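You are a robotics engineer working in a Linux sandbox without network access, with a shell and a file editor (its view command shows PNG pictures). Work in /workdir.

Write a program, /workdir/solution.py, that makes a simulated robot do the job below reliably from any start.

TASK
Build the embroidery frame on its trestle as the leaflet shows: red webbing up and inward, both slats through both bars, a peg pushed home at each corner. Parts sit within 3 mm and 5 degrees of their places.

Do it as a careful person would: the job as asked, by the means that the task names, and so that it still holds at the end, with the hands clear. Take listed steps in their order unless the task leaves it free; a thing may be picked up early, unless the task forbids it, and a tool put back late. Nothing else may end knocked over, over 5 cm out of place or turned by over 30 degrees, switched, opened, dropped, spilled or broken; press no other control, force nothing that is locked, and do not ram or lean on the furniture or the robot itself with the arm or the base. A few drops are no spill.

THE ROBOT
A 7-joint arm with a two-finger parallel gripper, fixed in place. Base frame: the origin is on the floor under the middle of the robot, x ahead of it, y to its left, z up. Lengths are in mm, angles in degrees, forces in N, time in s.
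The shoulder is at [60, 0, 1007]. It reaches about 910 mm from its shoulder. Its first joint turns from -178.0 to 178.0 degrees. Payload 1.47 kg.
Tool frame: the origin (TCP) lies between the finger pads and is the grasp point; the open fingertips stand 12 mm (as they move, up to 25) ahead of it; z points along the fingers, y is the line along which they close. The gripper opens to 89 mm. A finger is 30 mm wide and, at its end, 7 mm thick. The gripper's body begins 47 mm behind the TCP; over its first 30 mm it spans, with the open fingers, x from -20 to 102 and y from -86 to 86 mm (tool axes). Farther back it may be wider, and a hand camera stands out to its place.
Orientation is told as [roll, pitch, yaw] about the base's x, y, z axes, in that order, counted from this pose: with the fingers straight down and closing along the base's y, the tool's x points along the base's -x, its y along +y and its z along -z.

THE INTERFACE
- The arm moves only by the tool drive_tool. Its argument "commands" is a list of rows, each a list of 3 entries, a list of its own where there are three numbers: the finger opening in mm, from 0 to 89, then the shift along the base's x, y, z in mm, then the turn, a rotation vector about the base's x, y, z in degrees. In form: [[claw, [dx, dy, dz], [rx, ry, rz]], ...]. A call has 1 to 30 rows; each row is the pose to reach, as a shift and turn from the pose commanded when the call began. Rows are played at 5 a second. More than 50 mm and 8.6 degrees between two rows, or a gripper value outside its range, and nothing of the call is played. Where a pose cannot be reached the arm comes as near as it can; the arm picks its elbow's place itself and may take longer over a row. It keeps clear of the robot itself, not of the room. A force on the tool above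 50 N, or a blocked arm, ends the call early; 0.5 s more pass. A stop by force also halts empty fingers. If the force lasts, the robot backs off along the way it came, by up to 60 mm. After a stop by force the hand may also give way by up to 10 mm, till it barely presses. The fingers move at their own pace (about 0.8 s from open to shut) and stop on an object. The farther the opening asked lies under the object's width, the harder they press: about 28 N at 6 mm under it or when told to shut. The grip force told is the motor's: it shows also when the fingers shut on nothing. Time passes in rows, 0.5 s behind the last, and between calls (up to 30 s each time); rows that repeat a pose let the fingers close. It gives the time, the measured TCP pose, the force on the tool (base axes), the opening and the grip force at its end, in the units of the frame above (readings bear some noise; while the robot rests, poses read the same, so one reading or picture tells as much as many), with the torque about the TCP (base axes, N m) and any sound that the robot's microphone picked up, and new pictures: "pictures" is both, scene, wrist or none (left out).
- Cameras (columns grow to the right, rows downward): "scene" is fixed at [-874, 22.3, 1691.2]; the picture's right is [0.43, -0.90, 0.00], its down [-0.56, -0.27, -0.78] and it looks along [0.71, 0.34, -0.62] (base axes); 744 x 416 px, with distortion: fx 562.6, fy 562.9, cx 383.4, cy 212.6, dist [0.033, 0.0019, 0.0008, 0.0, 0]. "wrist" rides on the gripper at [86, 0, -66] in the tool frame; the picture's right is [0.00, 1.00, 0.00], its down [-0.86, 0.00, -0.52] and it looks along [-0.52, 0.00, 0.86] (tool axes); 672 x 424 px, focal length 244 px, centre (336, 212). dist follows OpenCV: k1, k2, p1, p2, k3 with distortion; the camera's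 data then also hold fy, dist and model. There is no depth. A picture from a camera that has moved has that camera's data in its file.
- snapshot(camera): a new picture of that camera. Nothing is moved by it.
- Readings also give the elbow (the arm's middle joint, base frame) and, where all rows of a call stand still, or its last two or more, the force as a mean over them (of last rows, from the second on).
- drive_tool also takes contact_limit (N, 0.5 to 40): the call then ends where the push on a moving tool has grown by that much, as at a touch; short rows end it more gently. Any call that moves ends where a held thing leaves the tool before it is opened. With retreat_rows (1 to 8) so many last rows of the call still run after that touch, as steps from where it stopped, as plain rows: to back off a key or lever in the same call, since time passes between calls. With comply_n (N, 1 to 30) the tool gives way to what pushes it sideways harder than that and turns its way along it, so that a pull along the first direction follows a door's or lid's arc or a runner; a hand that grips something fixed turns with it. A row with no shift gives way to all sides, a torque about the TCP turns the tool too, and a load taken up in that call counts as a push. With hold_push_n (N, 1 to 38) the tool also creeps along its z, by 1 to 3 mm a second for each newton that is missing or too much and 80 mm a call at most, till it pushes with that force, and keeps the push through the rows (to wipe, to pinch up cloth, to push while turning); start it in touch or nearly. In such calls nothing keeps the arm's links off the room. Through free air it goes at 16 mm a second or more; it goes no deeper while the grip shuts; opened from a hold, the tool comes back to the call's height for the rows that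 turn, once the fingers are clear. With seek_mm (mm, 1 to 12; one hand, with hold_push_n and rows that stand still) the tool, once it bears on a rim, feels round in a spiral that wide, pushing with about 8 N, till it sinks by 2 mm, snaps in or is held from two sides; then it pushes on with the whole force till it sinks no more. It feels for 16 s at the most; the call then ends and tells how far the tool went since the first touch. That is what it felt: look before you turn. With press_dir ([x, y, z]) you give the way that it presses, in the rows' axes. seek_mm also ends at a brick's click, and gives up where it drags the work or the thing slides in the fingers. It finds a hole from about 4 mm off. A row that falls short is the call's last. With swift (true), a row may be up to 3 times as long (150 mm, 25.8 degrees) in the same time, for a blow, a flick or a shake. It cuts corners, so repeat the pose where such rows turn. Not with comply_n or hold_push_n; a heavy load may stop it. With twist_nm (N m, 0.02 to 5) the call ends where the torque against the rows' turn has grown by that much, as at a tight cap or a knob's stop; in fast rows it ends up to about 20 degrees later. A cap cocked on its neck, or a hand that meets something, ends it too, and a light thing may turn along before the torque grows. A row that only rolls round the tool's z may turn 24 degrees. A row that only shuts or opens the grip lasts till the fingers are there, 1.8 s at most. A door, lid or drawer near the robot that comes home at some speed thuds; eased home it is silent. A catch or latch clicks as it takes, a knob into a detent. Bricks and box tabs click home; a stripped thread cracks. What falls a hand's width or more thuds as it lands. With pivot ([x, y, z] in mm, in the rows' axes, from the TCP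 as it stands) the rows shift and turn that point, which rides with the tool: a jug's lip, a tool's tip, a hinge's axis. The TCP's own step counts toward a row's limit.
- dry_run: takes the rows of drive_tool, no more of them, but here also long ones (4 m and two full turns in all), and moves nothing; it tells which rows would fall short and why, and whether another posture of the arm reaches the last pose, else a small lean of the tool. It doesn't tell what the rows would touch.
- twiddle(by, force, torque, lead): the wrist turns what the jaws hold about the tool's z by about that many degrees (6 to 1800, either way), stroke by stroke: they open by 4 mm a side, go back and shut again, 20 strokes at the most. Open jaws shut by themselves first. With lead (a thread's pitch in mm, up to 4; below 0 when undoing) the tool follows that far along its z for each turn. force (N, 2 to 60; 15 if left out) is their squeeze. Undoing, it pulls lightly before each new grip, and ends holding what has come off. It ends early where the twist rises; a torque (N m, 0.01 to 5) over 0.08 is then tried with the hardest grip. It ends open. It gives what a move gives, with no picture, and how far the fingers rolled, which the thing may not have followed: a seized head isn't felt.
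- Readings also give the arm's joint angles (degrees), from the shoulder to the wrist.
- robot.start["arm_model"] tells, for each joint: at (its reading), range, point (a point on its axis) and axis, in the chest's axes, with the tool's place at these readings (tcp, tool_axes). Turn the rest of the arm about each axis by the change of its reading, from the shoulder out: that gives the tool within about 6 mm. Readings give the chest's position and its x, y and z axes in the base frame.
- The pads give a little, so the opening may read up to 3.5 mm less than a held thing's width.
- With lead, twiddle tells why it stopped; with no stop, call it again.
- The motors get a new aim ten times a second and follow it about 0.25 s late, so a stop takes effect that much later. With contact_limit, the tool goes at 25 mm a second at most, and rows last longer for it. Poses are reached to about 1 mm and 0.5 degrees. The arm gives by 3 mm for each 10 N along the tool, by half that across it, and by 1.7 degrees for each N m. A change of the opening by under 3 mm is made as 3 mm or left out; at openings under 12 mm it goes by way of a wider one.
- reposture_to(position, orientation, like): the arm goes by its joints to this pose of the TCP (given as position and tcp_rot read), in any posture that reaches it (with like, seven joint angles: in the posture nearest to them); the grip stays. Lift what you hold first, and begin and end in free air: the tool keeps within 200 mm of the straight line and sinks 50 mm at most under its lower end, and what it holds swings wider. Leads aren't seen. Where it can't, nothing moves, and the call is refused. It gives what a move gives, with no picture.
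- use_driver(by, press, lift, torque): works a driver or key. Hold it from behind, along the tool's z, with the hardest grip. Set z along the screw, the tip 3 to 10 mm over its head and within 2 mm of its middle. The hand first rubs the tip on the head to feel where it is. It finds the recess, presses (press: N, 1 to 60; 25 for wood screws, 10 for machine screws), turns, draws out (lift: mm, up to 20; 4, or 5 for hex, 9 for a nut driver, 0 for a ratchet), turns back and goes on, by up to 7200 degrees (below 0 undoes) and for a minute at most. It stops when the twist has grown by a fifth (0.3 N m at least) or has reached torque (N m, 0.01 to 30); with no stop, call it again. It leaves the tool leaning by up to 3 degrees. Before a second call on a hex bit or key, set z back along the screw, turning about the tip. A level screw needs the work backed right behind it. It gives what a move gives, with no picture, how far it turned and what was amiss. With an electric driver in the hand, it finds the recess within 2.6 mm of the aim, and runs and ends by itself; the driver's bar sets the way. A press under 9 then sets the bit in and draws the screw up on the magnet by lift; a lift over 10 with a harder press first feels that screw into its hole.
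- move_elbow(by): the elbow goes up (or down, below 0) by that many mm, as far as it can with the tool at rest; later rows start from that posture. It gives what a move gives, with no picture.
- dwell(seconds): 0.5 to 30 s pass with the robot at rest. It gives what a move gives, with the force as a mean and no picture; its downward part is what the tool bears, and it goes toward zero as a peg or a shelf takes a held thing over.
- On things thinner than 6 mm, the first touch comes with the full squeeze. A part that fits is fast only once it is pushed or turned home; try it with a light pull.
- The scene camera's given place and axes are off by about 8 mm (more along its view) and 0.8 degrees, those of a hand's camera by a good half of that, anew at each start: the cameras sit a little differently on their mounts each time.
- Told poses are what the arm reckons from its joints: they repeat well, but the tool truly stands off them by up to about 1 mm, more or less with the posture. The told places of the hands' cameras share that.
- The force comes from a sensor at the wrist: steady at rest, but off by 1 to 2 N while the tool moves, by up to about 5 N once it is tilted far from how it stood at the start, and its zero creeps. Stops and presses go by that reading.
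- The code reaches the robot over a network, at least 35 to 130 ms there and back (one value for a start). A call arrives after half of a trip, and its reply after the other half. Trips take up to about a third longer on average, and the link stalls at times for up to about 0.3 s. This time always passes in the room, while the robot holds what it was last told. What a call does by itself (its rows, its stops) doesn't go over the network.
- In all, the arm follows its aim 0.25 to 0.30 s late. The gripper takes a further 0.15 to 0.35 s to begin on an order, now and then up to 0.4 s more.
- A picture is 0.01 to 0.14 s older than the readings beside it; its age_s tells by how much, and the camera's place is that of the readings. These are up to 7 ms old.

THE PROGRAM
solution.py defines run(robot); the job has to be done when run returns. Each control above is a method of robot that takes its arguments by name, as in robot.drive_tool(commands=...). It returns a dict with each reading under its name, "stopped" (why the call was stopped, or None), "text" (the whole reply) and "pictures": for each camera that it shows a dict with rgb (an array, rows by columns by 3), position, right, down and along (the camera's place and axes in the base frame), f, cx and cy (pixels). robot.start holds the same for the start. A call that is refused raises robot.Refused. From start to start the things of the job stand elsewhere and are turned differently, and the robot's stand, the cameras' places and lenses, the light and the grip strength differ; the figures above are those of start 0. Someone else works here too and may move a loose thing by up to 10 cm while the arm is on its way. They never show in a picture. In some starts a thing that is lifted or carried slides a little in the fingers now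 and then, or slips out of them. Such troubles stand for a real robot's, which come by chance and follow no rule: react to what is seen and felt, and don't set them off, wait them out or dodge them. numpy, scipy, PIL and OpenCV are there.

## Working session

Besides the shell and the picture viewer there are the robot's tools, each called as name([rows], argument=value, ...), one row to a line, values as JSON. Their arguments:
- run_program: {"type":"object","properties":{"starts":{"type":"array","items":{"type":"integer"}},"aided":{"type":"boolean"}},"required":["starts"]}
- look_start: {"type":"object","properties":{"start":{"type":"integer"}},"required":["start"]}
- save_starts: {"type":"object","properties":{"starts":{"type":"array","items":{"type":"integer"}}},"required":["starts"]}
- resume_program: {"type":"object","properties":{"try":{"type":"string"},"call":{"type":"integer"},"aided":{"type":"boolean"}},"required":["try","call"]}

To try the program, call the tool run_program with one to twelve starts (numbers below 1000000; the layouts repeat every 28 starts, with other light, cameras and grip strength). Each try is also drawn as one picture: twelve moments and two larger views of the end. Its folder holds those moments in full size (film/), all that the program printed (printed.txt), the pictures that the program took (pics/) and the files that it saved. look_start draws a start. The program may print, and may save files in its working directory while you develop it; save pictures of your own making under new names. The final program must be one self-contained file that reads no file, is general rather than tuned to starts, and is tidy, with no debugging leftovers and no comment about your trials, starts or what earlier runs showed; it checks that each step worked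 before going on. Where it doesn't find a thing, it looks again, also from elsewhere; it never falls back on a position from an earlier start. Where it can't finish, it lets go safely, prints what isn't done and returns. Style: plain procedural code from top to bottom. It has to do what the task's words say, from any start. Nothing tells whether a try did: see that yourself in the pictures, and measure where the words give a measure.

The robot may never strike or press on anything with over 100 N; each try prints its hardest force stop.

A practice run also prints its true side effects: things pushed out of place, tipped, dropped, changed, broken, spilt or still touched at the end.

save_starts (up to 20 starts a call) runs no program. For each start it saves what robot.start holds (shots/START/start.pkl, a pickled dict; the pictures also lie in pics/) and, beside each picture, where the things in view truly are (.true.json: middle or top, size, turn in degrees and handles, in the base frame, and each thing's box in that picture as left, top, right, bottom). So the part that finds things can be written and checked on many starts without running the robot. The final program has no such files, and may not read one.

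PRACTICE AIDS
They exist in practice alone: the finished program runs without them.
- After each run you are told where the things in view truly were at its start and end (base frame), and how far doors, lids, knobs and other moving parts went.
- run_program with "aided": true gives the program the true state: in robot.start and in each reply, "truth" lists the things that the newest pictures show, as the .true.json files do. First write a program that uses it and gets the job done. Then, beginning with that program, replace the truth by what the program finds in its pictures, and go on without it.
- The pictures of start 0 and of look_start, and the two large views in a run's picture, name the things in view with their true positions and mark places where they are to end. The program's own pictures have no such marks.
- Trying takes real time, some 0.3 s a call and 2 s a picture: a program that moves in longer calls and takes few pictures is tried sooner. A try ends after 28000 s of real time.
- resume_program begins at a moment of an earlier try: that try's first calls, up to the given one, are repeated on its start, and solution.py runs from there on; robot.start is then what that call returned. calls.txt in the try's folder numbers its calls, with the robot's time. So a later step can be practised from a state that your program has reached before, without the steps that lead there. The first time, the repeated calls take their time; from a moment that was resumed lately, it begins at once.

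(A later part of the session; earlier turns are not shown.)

```bash
cd /workdir; cat > tmp/lg.sh <<'E'
#!/bin/bash
# lg.sh RUN t0 t1 [grep -v pattern]
awk -v a=$2 -v b=$3 '$1>=a && $1<=b' /workdir/runs/$1/log.txt | grep -v "${4:-^$}" | sed -E 's/ +/ /g; s/\[ /[/g; s/ miss \[[^]]*\]//; s/REPLY stopped in row ([0-9]+): the force on the tool changed by as much as was asked.*/TOUCH row \1/; s/limit None //' | cut -c1-${W:-150}
E
chmod +x tmp/lg.sh; tmp/lg.sh 010_start1 222 240; tmp/lg.sh 010_start1 100 160 'reposture\|easiest\|look\|trestle' | cut -c1-110; python3 tmp/show.py 010_start1 1 22 23 26 27 28 29 41 42 43
```

```text
 222 look 39 tool [330.11 -100.46 278.41 24.16 24.24 -87.7 ] gap 88.7
 222 find_parts ('block',) [[380, 0, 15, 0, 0, 0]]
 222 find_pegs () [[465, -16, 8, 71, -67, -67], [450, -74, 8, 33, 108, 108], [493, -81, 8, 90, -7, -7], [290, 252, 7, 79, 50, 50]]
 222 easiest 0.22 of 78
 222 easiest 2.00 of 78
 222 easiest 0.22 of 78
 222 easiest 6.20 of 78
 222 easiest 1.01 of 15
 226 reposture [426.44 -25.19 96.2 ] [73 35 -29 107 -10 17 48] like off 1.0
 226 look 40 tool [426.34 -25.29 96.1 44.41 4.99 -161.13] gap 88.7
 226 fit block [40] share 0.67 [380.17 0.52 14.8 -0.01 0.02 0.09] moved [0.02 0.11 0.16 0. 0. 0.11]
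 226 find_pegs () [[452, -73, 8, 34, 107, 107], [464, -16, 8, 70, -68, -68], [493, -82, 8, 90, -8, -8]]
 226 easiest 0.22 of 78
 228 claw 27 26.4 F [-0.4 0.7 1.8]
 233 reposture [462.02 -15.42 113.5 ] [52 40 -8 83 -10 44 -129] like off 3.0
 234 look 41 tool [462.02 -15.52 113.6 0.4 -18.11 2.09] gap 26.4
 234 fit peg [41] share 0.70 [462.83 -15.86 7.59 70.54 -67.24 -67.23] moved [0.21 -0.01 1.13 -0.02 0.77 -0. ]
 235 move True [460.73 -16.35 61.3 ] [-0.21 -0.42 -0.12] F [0.2 1. 1. ] [52 45 -8 85 -11 38 -128]
 236 look 42 tool [460.83 -16.35 60.4 0.29 -17.81 2.65] gap 26.4
 236 fit peg [42] share 0.54 [462.69 -16.14 7.59 70.23 -67.7 -67.71] moved [0.27 -0. 0.15 -0.02 -0.64 0. ]
 236 MISHAP the peg is no longer where it was
 237 claw 36.4 36.9 F [0.1 0.5 1. ]
 239 move True [460.91 -15.81 150.3 ] [-0. 0.7 0.2] F [0. 1.1 1.3] [52 38 -8 81 -10 49 -130]
 240 claw 89 88.7 F [-0.1 0.9 1.4]
 240 easiest 0.05 of 15
 100 fit slat [18] share 0.89 [-271.9 -9.49 15.74 0.2 0.12 -104.46] moved [0.85 1.6 0.14 0. 0.21 0.24]
 101 move True [-269.5 0.84 70.54] [-0.06 0.7 0.55] F [0.3 0.3 0.9] [93 27 24 111 -16 45 51]
 102 fit slat [19] share 0.97 [-271.61 -8.93 15.94 0.18 0.12 -104.48] moved [-0.61 0.14 0.2 -0. -0.02 -0.01]
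 105 move True limit 4 [-268.69 0.83 36.84] [0.44 0.14 -0.35] F [0.5 0.4 0.6] [94 31 23 112 -18 41 52]
 106 claw 0 23.9 F [0.3 0.4 0.6]
 108 move True [-268.31 0.07 127.34] [0.4 -1. 0.4] F [0.5 0.3 0.3] [91 21 27 109 -12 52 48]
 111 fit slat [20] share 0.81 [-290.13 -99.87 112.84 0.08 -0.25 -0.08] moved [-0.27 0.07 -0.55 0.11 -0.34 0.1 
 112 move True [-296.64 -100.4 68.88] [-0.61 -0.31 -0.7 ] F [0.4 0.1 0.4] [68 24 56 128 -30 42 -35]
 113 move True [-295.65 -99.9 69.98] [0.48 0.23 0.44] F [0.2 0.4 0.5] [68 24 57 128 -30 42 -35]
 114 fit slat [21] share 0.93 [-285.7 -100.01 48.51 0.25 -0.31 -0.06] moved [-0.18 -0.32 0.17 0.17 -0.06 0.01]
 115 move True [-290.55 -99.89 69.68] [-0.33 -0.63 0. ] F [0.1 0.3 0.4] [66 23 57 129 -29 42 -36]
 118 move True limit 6 [-270.25 -99.96 69.68] [-0.06 -0.04 0.01] F [-0.2 -0.7 0.1] [62 22 59 131 -28 41 -40]
 125 move True limit 6 [-141.15 -99.66 69.81] [1.04 0.48 0.13] F [0.1 0. 0.1] [34 10 70 142 -15 35 -65]
 126 claw 34 34.1 F [0.1 0.3 0.5]
 128 move True [-142.36 -100.13 154.91] [-1. -0.5 -0. ] F [0.7 0.1 -0.3] [50 -13 54 138 14 51 -87]
 128 claw 34 34.1 F [0.5 0.2 0.3]
 131 fit slat [22] share 0.95 [-131.37 -99.16 48.96 -0.04 -1.1 0.17] moved [-0.02 0.76 0.58 -0. -1.19 -0.17]
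 132 move True [-66.35 -98.74 99.43] [-0.32 0.21 -0.21] F [0. 0.5 -0.1] [91 -3 3 143 -1 40 -85]
 133 fit slat [23] share 1.00 [-132.39 -99.26 48.41 -0.04 -1.67 0.16] moved [-1.03 -0.1 -0.53 0. -0.57 -0.01]
 136 move True limit 4 [-66.65 -99.15 67.23] [0.58 -0.08 0.49] F [0.3 -0.1 0.6] [91 2 4 145 -4 33 -82]
 137 claw 0 23.9 F [0.5 -0.5 0.6]
 138 fit slat [24] share 0.71 [-132.33 -99.25 47.6 -0.08 -2.01 0.06] moved [0.04 -0.02 -0.81 -0.04 -0.34 -0.1 
 142 move True limit 8 [2.96 -100.05 65.04] [-0.47 0.15 -0.26] F [0.2 0.5 0.7] [84 2 0 145 1 33 -97]
 143 fit slat [25] share 0.86 [-63.7 -100.18 48.18 0.06 0.45 0.11] moved [0.1 -0.15 0.34 0.03 0.36 -0.05]
 144 move True [4.96 -99.64 65.94] [-0.01 0.28 0.01] F [0. 0.2 0.4] [84 2 0 146 0 32 -96]
 147 move True limit 6 [25.46 -100.11 65.55] [0.45 -0.46 -0.4 ] F [0.1 0.5 0.4] [82 2 -2 145 0 32 -99]
 150 move True limit 6 [66.46 -99.75 66.15] [0.19 0.36 0.61] F [0.5 0. 0.1] [78 4 -4 143 1 33 -106]
 150 fit slat [26] share 0.94 [-0.25 -99.61 48.63 0.12 -0.18 -0.06] moved [-0.13 0.01 -0.21 -0.03 -0.32 0.04]
 152 claw 34 34.4 F [0.3 0.4 -0.2]
 153 move True [65.74 -99.71 151.35] [-0.4 -0. 0.3] F [0.7 -0.1 0.1] [78 -7 -3 138 0 49 -105]
 154 fit slat [27] share 0.94 [0.43 -99.38 49. 0.12 0.56 -0.1 ] moved [0.68 0.23 0.36 -0. 0.74 -0.04]
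 156 claw 89 88.3 F [0.4 0.4 0.2]
 159 find_parts ('block',) [[380, 0, 15, 0, 0, 0]]
 159 find_pegs () [[289, 253, 7, 88, 24, 24], [493, -81, 8, 90, -8, -8], [466, -16, 8, 70, -68, -68], [450, -7
 159 find_parts ('slat',) [[-335, 8, 16, 0, 0, 76]]
```

View /workdir/tmp/a.png

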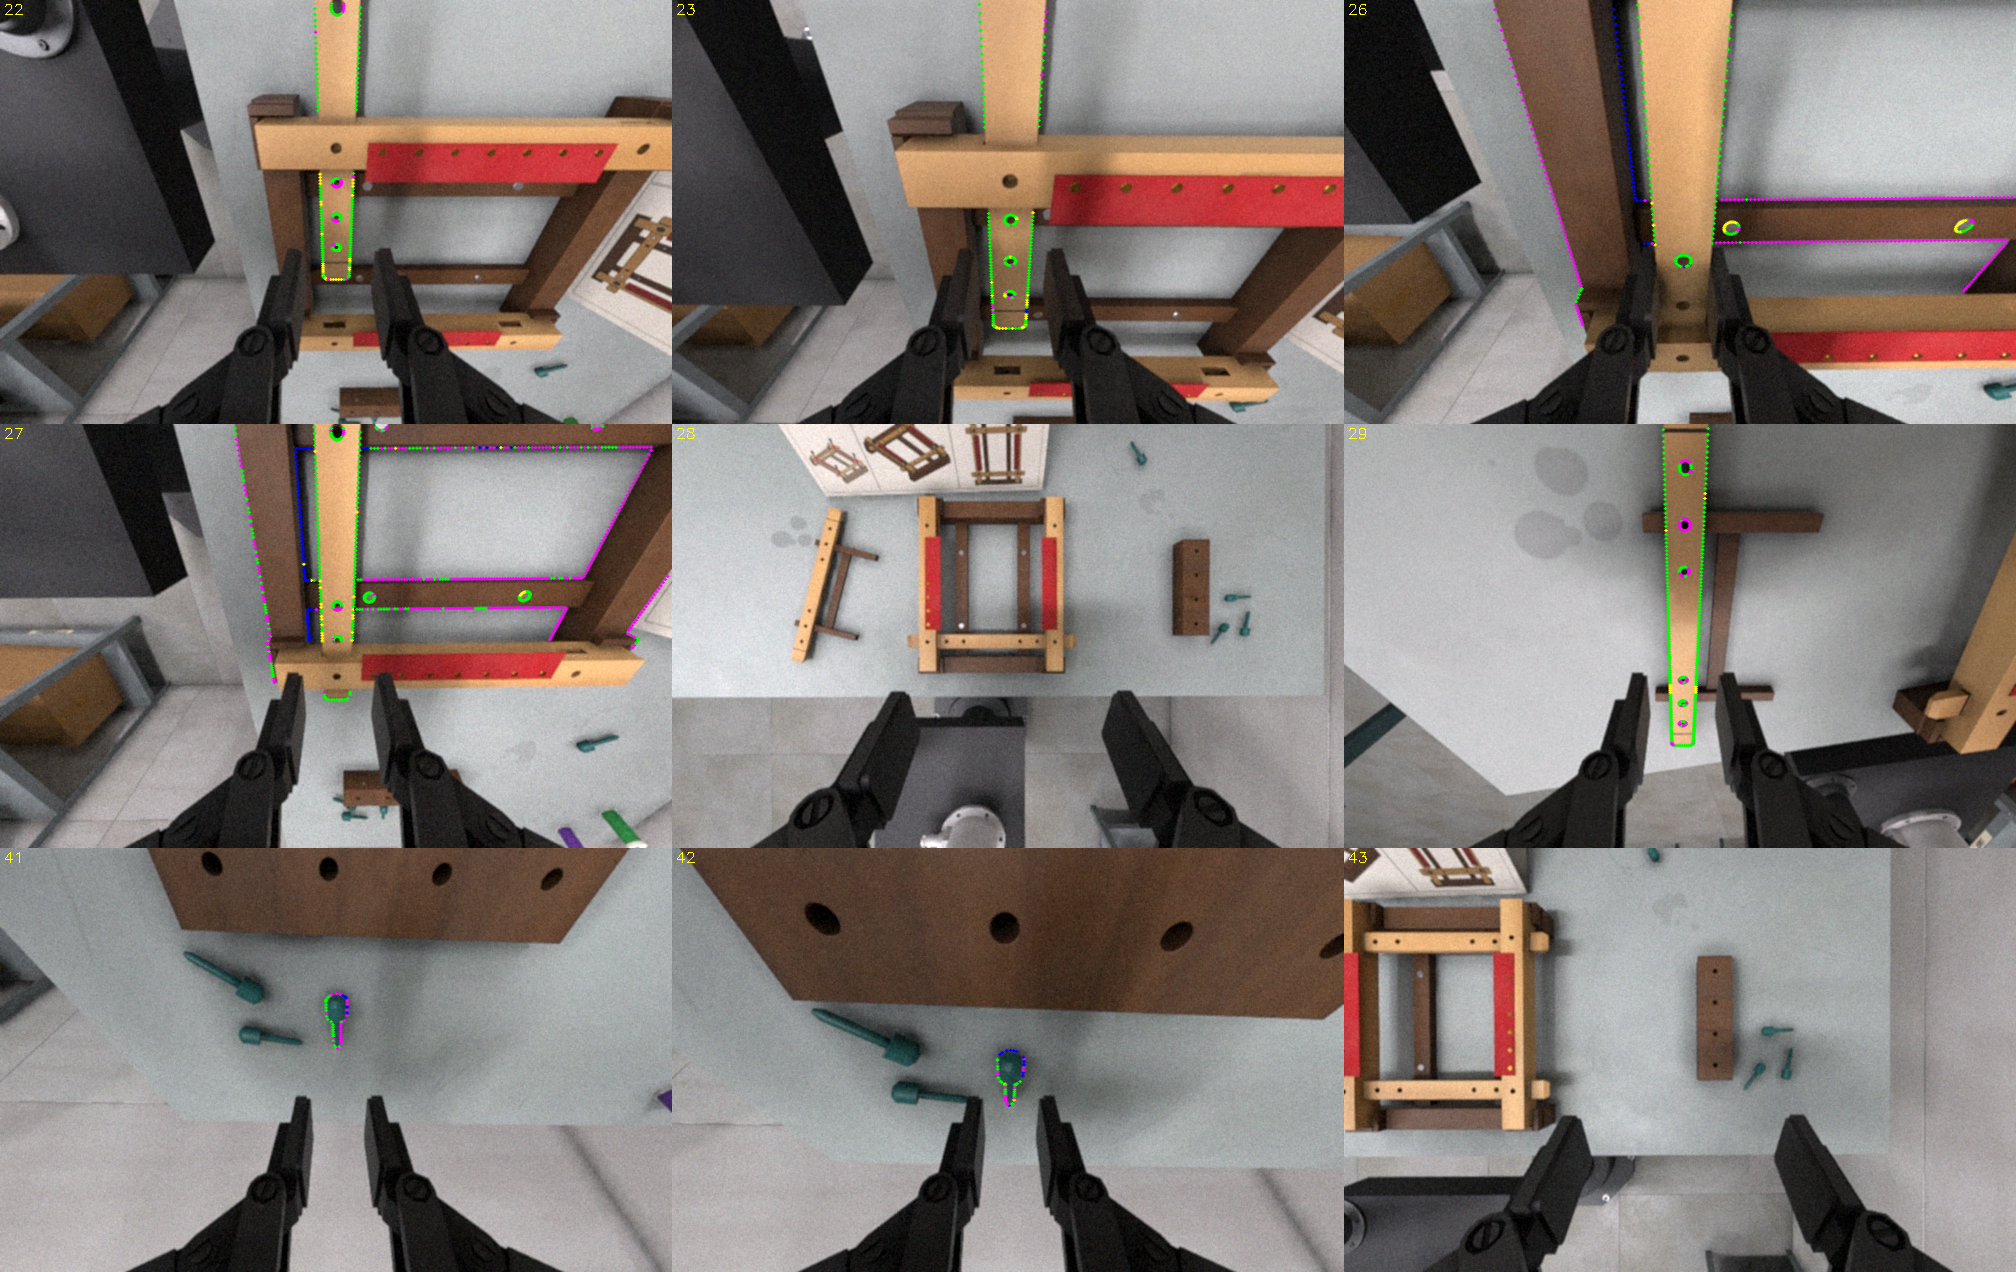

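```bash
cd /workdir && ls && wc -l src/*.py
```

```text
__pycache__
lib0.py
mk.sh
pics
runs
shots
solution.py
src
start0
tmp
  140 src/a_geom.py
  227 src/b_see.py
  176 src/c_arm.py
  172 src/d_find.py
   78 src/e_hold.py
   66 src/f_bars.py
  117 src/g_slats.py
  179 src/h_pegs.py
   41 src/y_run.py
   59 src/z_debug.py
 1255 total
```

```bash
cd /workdir && cat src/a_geom.py src/b_see.py
```

```text
"""Builds the embroidery frame on its trestle: two bars, two slats, four pegs.

Parts are found by fitting their outlines in the hand camera's pictures. Poses
are 4x4 matrices; lengths are in mm and angles in degrees.
"""
import itertools

import cv2
import numpy as np
from scipy.spatial import ConvexHull
from scipy.spatial.transform import Rotation

S = {}  # what is known about the robot and the room during a run


# ---------------------------------------------------------------- poses

def shift(x=0.0, y=0.0, z=0.0):
    T = np.eye(4)
    T[:3, 3] = x, y, z
    return T


def turn(x=0.0, y=0.0, z=0.0):
    T = np.eye(4)
    T[:3, :3] = Rotation.from_rotvec([x, y, z], degrees=True).as_matrix()
    return T


def inv(T):
    return np.linalg.inv(T)


def apply(T, points):
    return np.asarray(points, float) @ T[:3, :3].T + T[:3, 3]


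def rotvec(R):
    return Rotation.from_matrix(R[:3, :3]).as_rotvec(degrees=True)


def heading(v):
    return np.degrees(np.arctan2(v[1], v[0]))


def apart(A, B):
    """Distance and angle between two poses."""
    return np.linalg.norm(A[:3, 3] - B[:3, 3]), np.linalg.norm(rotvec(inv(A) @ B))


DOWN = turn(y=180)  # the tool with its fingers straight down


# ---------------------------------------------------------------- shapes

def box(xs, ys, zs):
    return np.array(list(itertools.product(xs, ys, zs)), float)


def rings(profile, x=0.0, y=0.0):
    """Circles about a line along z, one for each (radius, height)."""
    a = np.linspace(0, 2 * np.pi, 24, endpoint=False)
    return np.array([[x + r * np.cos(t), y + r * np.sin(t), z] for r, z in profile for t in a])


# A shape is a list of convex pieces: (corners, colour key, facing). The key
# weighs red, green and blue so that the piece reads higher than what is around
# it. A mark on a surface has the direction it faces; a solid piece has None.
WOOD, DARK, BRIGHT, HOLE, RED, TEAL = np.array(
    [[1, 0, -1], [.3, -.3, -.7], [0, .3, .5], [-1, 0, 1], [1, -1.3, .3], [-1, .6, .4]], np.float32)
UP = np.array([0, 0, 1.0])
SIDES = (-1, 1)

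BAR_X, SLAT_Y = 110.0, 100.0  # the corners, from the trestle's middle
SEAT, BAR_HALF = 34.0, 14.0  # the pockets' floor over the table; half a bar's thickness
LEVEL = SEAT + BAR_HALF  # the bars' and slats' middle over the table
PEG_HEAD, PEG_SHAFT = 16.0, 34.0

TRESTLE = (
    [(box((-134.6, 134.6), (128 * j, 158 * j), (0, SEAT)), DARK, None) for j in SIDES]
    + [(box((87.5 * i, 132.6 * i), (128 * j, 158.3 * j), (SEAT, 44)), DARK, None)
       for i in SIDES for j in SIDES]
    + [(box((48 * i, 72 * i), (-130, 130), (0, 12)), DARK, None) for i in SIDES]
    + [(rings([(4.5, 13.3)], 60 * i, 70 * j), BRIGHT, UP) for i in SIDES for j in SIDES])
BAR = (
    [(box((-14, 14), (-150, 150), (-14, 14)), WOOD, None),
     (box((-4, 23), (-80, 80), (14, 15)), RED, None)]
    + [(rings([(3.4, 14)], 0, SLAT_Y * j), HOLE, UP) for j in SIDES]
    + [(box([14 * i], SLAT_Y * j + np.array([-12.5, 12.5]), (-4, 4)), HOLE, np.array([i, 0, 0]))
       for i in SIDES for j in SIDES])
SLAT = (
    [(np.vstack([box((-144, 144), (-12, 12), (-3.5, 3.5)),
                 box((-150, 150), (-9, 9), (-1.5, 1.5))]), WOOD, None)]
    + [(rings([(3.4, 3.5)], x * i), HOLE, UP) for x in (50, 80, 110) for i in SIDES])
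BLOCK = [(box((-25, 25), (-90, 90), (-15, 15)), DARK, None)]
TABLE = [(box((-1500, 1500), (-1500, 1500), (-100, 0)), None, None)]
LEAFLET = [(box((-210, 210), (0, 12), (0, 300)), None, None)]
# A peg's origin is the middle of its head; z runs from its point to its head.
PEG = [(rings([(5, 8), (7.5, 5.5), (7.5, -8)]), TEAL, None),
       (rings([(3, -8), (3, -37), (1, -42)]), TEAL, None)]
SHAPES = {"bar": BAR, "slat": SLAT, "peg": PEG, "block": BLOCK}


def finger_tip(gap):
    """How far the fingertips stand ahead of the TCP at this opening."""
    return np.interp(gap, [0, 15, 30, 45, 60, 75, 89], [24.3, 24.6, 24.3, 23, 20.6, 17, 12])


def fingers(gap):
    """Both fingers as a shape in the tool frame."""
    tip, half = finger_tip(gap), gap / 2
    return [(box((-x, x), (half * j, (half + thick) * j), (tip - back, tip - front)), None, None)
            for x, thick, front, back in [(15, 7.5, 0, 12), (15, 10, 12, 24), (15, 14, 24, 45), (20, 42, 45, 95)]
            for j in SIDES]


# The rest of the hand in the tool frame: camera, palm, body and wrist.
HAND = [(box(*ranges), None, None) for ranges in [
    ((60, 102), (-62, 62), (-90, -47)), ((-20, 70), (-35, 35), (-90, -47)),
    ((-40, 40), (-60, 60), (-150, -77)), ((-46, 46), (-46, 46), (-295, -150))]]


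def blocks(things):
    """The boxes round all pieces of things, a list of (pose, shape).

    Each box is a matrix that maps the cube from -1 to 1 onto it.
    """
    return np.array([T @ shift(*(corners.min(0) + corners.max(0)) / 2) @ np.diag([*np.ptp(corners, axis=0) / 2, 1])
                     for T, shape in things for corners, _, facing in shape if facing is None])


def clearance(first, second):
    """The least gap between two sets of boxes; below zero where they overlap."""
    a, b = np.broadcast_arrays(first[:, None, :3].swapaxes(2, 3), second[None, :, :3].swapaxes(2, 3))
    sides = np.concatenate([a[:, :, :3], b[:, :, :3]], 2)
    crossed = np.cross(a[:, :, :3, None], b[:, :, None, :3]).reshape(*a.shape[:2], 9, 3)
    axes = np.concatenate([sides, crossed + 1e-6], 2)
    axes /= np.linalg.norm(axes, axis=3, keepdims=True)
    between = abs(axes @ (a - b)[:, :, 3, :, None])[..., 0]
    return (between - abs(axes @ sides.swapaxes(2, 3)).sum(3)).max(2).min()


# ---------------------------------------------------------------- pictures

def make_view(picture, tool=None, gap=0.0):
    """A picture with its colours scaled so that the table reads grey."""
    rgb = picture["rgb"].astype(np.float32)
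    pixels = cv2.resize(rgb, None, fx=0.125, fy=0.125, interpolation=cv2.INTER_AREA).reshape(-1, 3)
    grey = pixels[(np.ptp(pixels, axis=1) < 0.2 * pixels.mean(1))
                  & (pixels.mean(1) > 0.5 * np.percentile(pixels.mean(1), 70))]
    told = shift(*picture["position"])
    told[:3, :3] = Rotation.from_matrix(
        np.array([picture["right"], picture["down"], picture["along"]]).T).as_matrix()
    return {"rgb": rgb / np.median(grey if len(grey) else pixels, axis=0), "told": told,
            "f": picture["f"], "centre": np.array([picture["cx"], picture["cy"]]) - 0.5,
            "tool": tool, "gap": gap}


def camera(view):
    return view["told"] if view["tool"] is None else view["told"] @ S["mount"]


def project(view, T, points):
    """Where points given in the frame T show in the picture."""
    c = apply(inv(camera(view)) @ T, points)
    return c[..., :2] / np.maximum(c[..., 2:], 1.0) * view["f"] + view["centre"]


def on_plane(view, pixels, z):
    """The points at height z that these pixels show."""
    C = camera(view)
    rays = np.c_[(pixels - view["centre"]) / view["f"], np.ones(len(pixels))] @ C[:3, :3].T
    return C[:3, 3] + rays * ((z - C[2, 3]) / np.minimum(rays[:, 2:], -1e-3))


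def sample(image, pixels, outside=0.0):
    pixels = pixels.astype(np.float32)
    return cv2.remap(image, pixels[..., 0], pixels[..., 1], cv2.INTER_LINEAR,
                     borderMode=cv2.BORDER_CONSTANT, borderValue=outside)


def paint(mask, view, T, corners):
    """Marks in the mask where a convex piece shows."""
    c = apply(inv(camera(view)) @ T, corners)
    front, back = c[c[:, 2] > 10][:, None], c[c[:, 2] <= 10]
    cuts = back + (front - back) * (10 - back[:, 2:]) / (front - back)[..., 2:]
    c = np.vstack([front[:, 0], cuts.reshape(-1, 3)])
    if len(c):
        pixels = np.round(c[:, :2] / c[:, 2:] * view["f"] + view["centre"])
        cv2.fillConvexPoly(mask, cv2.convexHull(pixels.astype(np.int32)), 1)


def hidden(view, covers=()):
    """The pixels hidden by the fingers and by covers, a list of (pose, shape)."""
    mask = np.zeros(view["rgb"].shape[:2], np.uint8)
    own = [] if view["tool"] is None else [(view["tool"], fingers(view["gap"]))]
    for T, shape in own + list(covers):
        for corners, _, _ in shape:
            paint(mask, view, T, corners)
    mask[[0, -1]] = mask[:, [0, -1]] = 1
    return cv2.dilate(mask, np.ones((5, 5), np.uint8))


def colours(view):
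    """Masks of the pixels that have each material's colour."""
    if "colours" not in view:
        r, g, b = cv2.split(cv2.GaussianBlur(view["rgb"], (0, 0), 0.8) + 0.02)
        red = r > 2.2 * g
        wood = (r > 1.22 * b) & (r > 1.04 * g) & (r - b > 0.07) & ~red
        view["colours"] = {
            "red": red & (r > 0.3), "pale": wood & (g > 0.65), "dark": wood & (g < 0.75),
            "teal": (g > 1.3 * r) & (b > 1.2 * r) & (b > 0.8 * g) & (b < 1.35 * g) & (g - r > 0.05),
            "paper": (r > 1.03 * b) & (b > 0.85) & ~wood}
    return view["colours"]


# ---------------------------------------------------------------- finding things

def search(view, frame, reach, layers, angles, count=1, cell=3.0, covers=()):
    """The best flat placements of a pattern within reach (x, y) of a frame.

    Each layer is (colour, height, rectangles); a rectangle is (x range, y range,
    weight). Gives (score, pose) pairs, best first; a perfect match scores 1.
    """
    span = max(np.hypot(np.abs(xs).max(), np.abs(ys).max()) for _, _, rs in layers for xs, ys, _ in rs)
    k = int(span / cell) + 1
    nx, ny = int(reach[0] / cell), int(reach[1] / cell)
    x, y = np.meshgrid(np.arange(-nx - k, nx + k + 1) * cell, np.arange(-ny - k, ny + k + 1) * cell)
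    seen = 1 - hidden(view, covers).astype(np.float32)
    maps = []
    for colour, z, _ in layers:
        pixels = project(view, frame, np.dstack([x, y, np.full_like(x, z)]))
        maps.append(sample((colours(view)[colour] - 0.3).astype(np.float32) * seen, pixels) + 0.3)
    u, v = np.meshgrid(np.arange(-k, k + 1) * cell, np.arange(-k, k + 1) * cell)
    best = np.full((2 * ny + 1, 2 * nx + 1), -1.0)
    best_angle = np.zeros_like(best)
    for angle in angles:
        c, s = np.cos(np.radians(angle)), np.sin(np.radians(angle))
        score = full = 0.0
        for image, (_, _, rectangles) in zip(maps, layers):
            kernel = np.zeros(u.shape, np.float32)
            for xs, ys, weight in rectangles:
                inside = np.minimum(np.ptp(xs) / 2 - abs(c * u + s * v - np.mean(xs)),
                                    np.ptp(ys) / 2 - abs(c * v - s * u - np.mean(ys)))
                kernel += weight * np.clip(inside / cell + 0.5, 0, 1)
            score = score + cv2.matchTemplate(image, kernel, cv2.TM_CCORR)
            full += kernel[kernel > 0].sum()
        best_angle[score / full > best] = angle
        best = np.maximum(best, score / full)
    found = []
    x, y = x[k:-k, k:-k], y[k:-k, k:-k]
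    xs, ys, _ = layers[0][2][0]
    for _ in range(count):
        i = np.unravel_index(best.argmax(), best.shape)
        T = shift(x[i], y[i]) @ turn(z=best_angle[i])
        found.append((best[i], frame @ T))
        local = apply(inv(T), np.dstack([x, y, 0 * x]))
        best[(abs(local[..., 0]) < 0.7 * np.ptp(xs)) & (abs(local[..., 1]) < 0.7 * np.ptp(ys))] = -1
    return found


def rim(corners, eye):
    """Evenly spread points on a convex piece's outline as seen from eye, and its direction at each."""
    hull = ConvexHull(corners)
    lit = hull.equations @ [*eye, 1] > 0
    face, k = np.nonzero(lit[:, None] & ~lit[hull.neighbors])
    if not len(face):
        return np.zeros((2, 0, 3))
    starts = corners[hull.simplices[face, (k + 1) % 3]]
    sides = corners[hull.simplices[face, (k + 2) % 3]] - starts
    lengths = np.linalg.norm(sides, axis=1)
    ends = np.cumsum(lengths)
    count = int(np.clip(ends[-1] / 2.5, 24, 260))
    at = (np.arange(count) + 0.5) * ends[-1] / count
    i = np.searchsorted(ends, at)
    directions = sides[i] / lengths[i, None]
    return starts[i] + directions * (lengths[i] - ends[i] + at)[:, None], directions


def outline(view, T, shape, mask):
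    """Points on a shape's visible outline, with their pixels, outward normals, keys, sizes and pieces."""
    to_camera = inv(camera(view)) @ T
    eye = inv(to_camera)[:3, 3]
    rows = [np.zeros((0, 12))]
    for piece, (corners, key, facing) in enumerate(shape):
        ray = eye - corners.mean(0)
        if facing is not None and ray @ facing < 0.3 * np.linalg.norm(ray):
            continue
        points, directions = rim(corners if facing is None else np.vstack([corners, corners - 0.01 * facing]), eye)
        ahead = apply(to_camera, points)[:, 2] > 30
        if not ahead.any():
            continue
        points, directions = points[ahead], directions[ahead]
        pixels = project(view, T, points)
        along = project(view, T, points + 0.1 * directions) - pixels
        normals = along[:, ::-1] * [1, -1] / (np.linalg.norm(along, axis=1, keepdims=True) + 1e-9)
        inward = project(view, T, points + 0.01 * (corners.mean(0) - points)) - pixels
        normals *= -np.sign((normals * inward).sum(1))[:, None]
        blocked = mask.copy()
        for other, other_key, other_facing in shape if facing is None else []:
            if other is not corners and other_facing is None and (other_key is key or other_key is RED):
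                paint(blocked, view, T, other)
        keep = sample(blocked, (pixels + normals)[None], 1)[0] == 0
        size = 99 if facing is None else np.ptp(pixels, axis=0).min() / 2
        rows.append(np.c_[points, pixels, normals, np.tile([*key, size, piece], (len(points), 1))][keep])
    rows = np.vstack(rows)
    return rows[:, :3], rows[:, 3:5], rows[:, 5:7], rows[:, 7:10], rows[:, 10], rows[:, 11]


def edges(view, pixels, normals, keys, reach):
    """How far along each normal the picture's edge lies, and how strong it is."""
    steps = np.arange(-reach - 1.5, reach + 1.6, 0.5)
    line = pixels[:, None] + normals[:, None] * steps[:, None]
    across = (normals[:, ::-1] * [1, -1])[:, None]
    profile = sum((sample(view["rgb"], line + across * t) * keys[:, None]).sum(2) for t in (-1, 0, 1)) / 3
    slope = profile[:, :-4] + profile[:, 1:-3] - profile[:, 3:-1] - profile[:, 4:]
    steps = steps[2:-2]
    peak = (slope[:, 1:-1] >= slope[:, :-2]) & (slope[:, 1:-1] > slope[:, 2:])
    i = (slope[:, 1:-1] * peak * np.exp(-(steps[1:-1] / reach) ** 2)).argmax(1)
    n = np.arange(len(i))
    a, b, c = slope[n, i], slope[n, i + 1], slope[n, i + 2]
    return steps[i + 1] + 0.25 * (c - a) / np.maximum(2 * b - a - c, 1e-6), b * peak[n, i] / 2


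def fit(views, shape, T, leeway, reach=6, covers=(), calibrate=False):
    """Moves a shape from the pose T until its outline lies on the pictures' edges.

    leeway tells how far it may plausibly be off, in its own frame: three shifts
    and three turns. With calibrate, the camera's mount is fitted as well. Gives
    the pose and the share of the visible outline that was matched, with small
    pieces counting as much as large ones.
    """
    prior = np.r_[leeway, [10, 10, 10, 1, 1, 1] if calibrate else [1e-4] * 6, 0.3] ** -2.0
    moved, share = np.zeros(13), 0.0
    masks = [hidden(view, covers) for view in views]
    for width in [w for w in (16, 16, 10, 10, 6, 6, 4, 4, 3, 2, 2, 2) if w <= reach]:
        J, offset, strength, piece = [np.zeros((0, 13))], [], [], []
        for view, mask in zip(views, masks):
            points, pixels, normals, keys, size, pieces = outline(view, T, shape, mask)
            use = size > 0.6 * width
            if not use.any():
                continue
            points, pixels, normals = points[use], pixels[use], normals[use]
            d, s = edges(view, pixels, normals, keys[use], width)
            to_camera = inv(camera(view)) @ T
            c = apply(to_camera, points)
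            g = np.c_[normals, -(normals * c[:, :2]).sum(1) / c[:, 2]] * view["f"] / c[:, 2:]
            h = g @ to_camera[:3, :3]
            J.append(np.c_[h, np.radians(np.cross(points, h)), -g, -np.radians(np.cross(c, g)), d * 0 + 1])
            offset += list(d - moved[12])
            strength += list(s)
            piece += list(pieces[use])
        J, offset, strength, piece = np.vstack(J), np.array(offset), np.array(strength), np.array(piece, int)
        if len(J) < 12:
            return T, 0.0
        step = np.zeros(13)
        for scale in np.array([1, 0.5, 0.3, 0.2, 0.2]) * width:
            weight = np.clip((strength - 0.04) / 0.15, 0, 1) / (1 + ((offset - J @ step) / scale) ** 2) ** 2
            step = np.linalg.solve(J.T @ (J * weight[:, None]) + np.diag(prior),
                                   J.T @ (weight * offset) - prior * moved)
        moved += step
        T = T @ shift(*step[:3]) @ turn(*step[3:6])
        if calibrate:
            S["mount"] = S["mount"] @ shift(*step[6:9]) @ turn(*step[9:12])
        share = np.average((abs(offset - J @ step) < 1.2) & (strength > 0.05),
                           weights=1 / np.maximum(np.bincount(piece)[piece], 24))
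    return T, share
```

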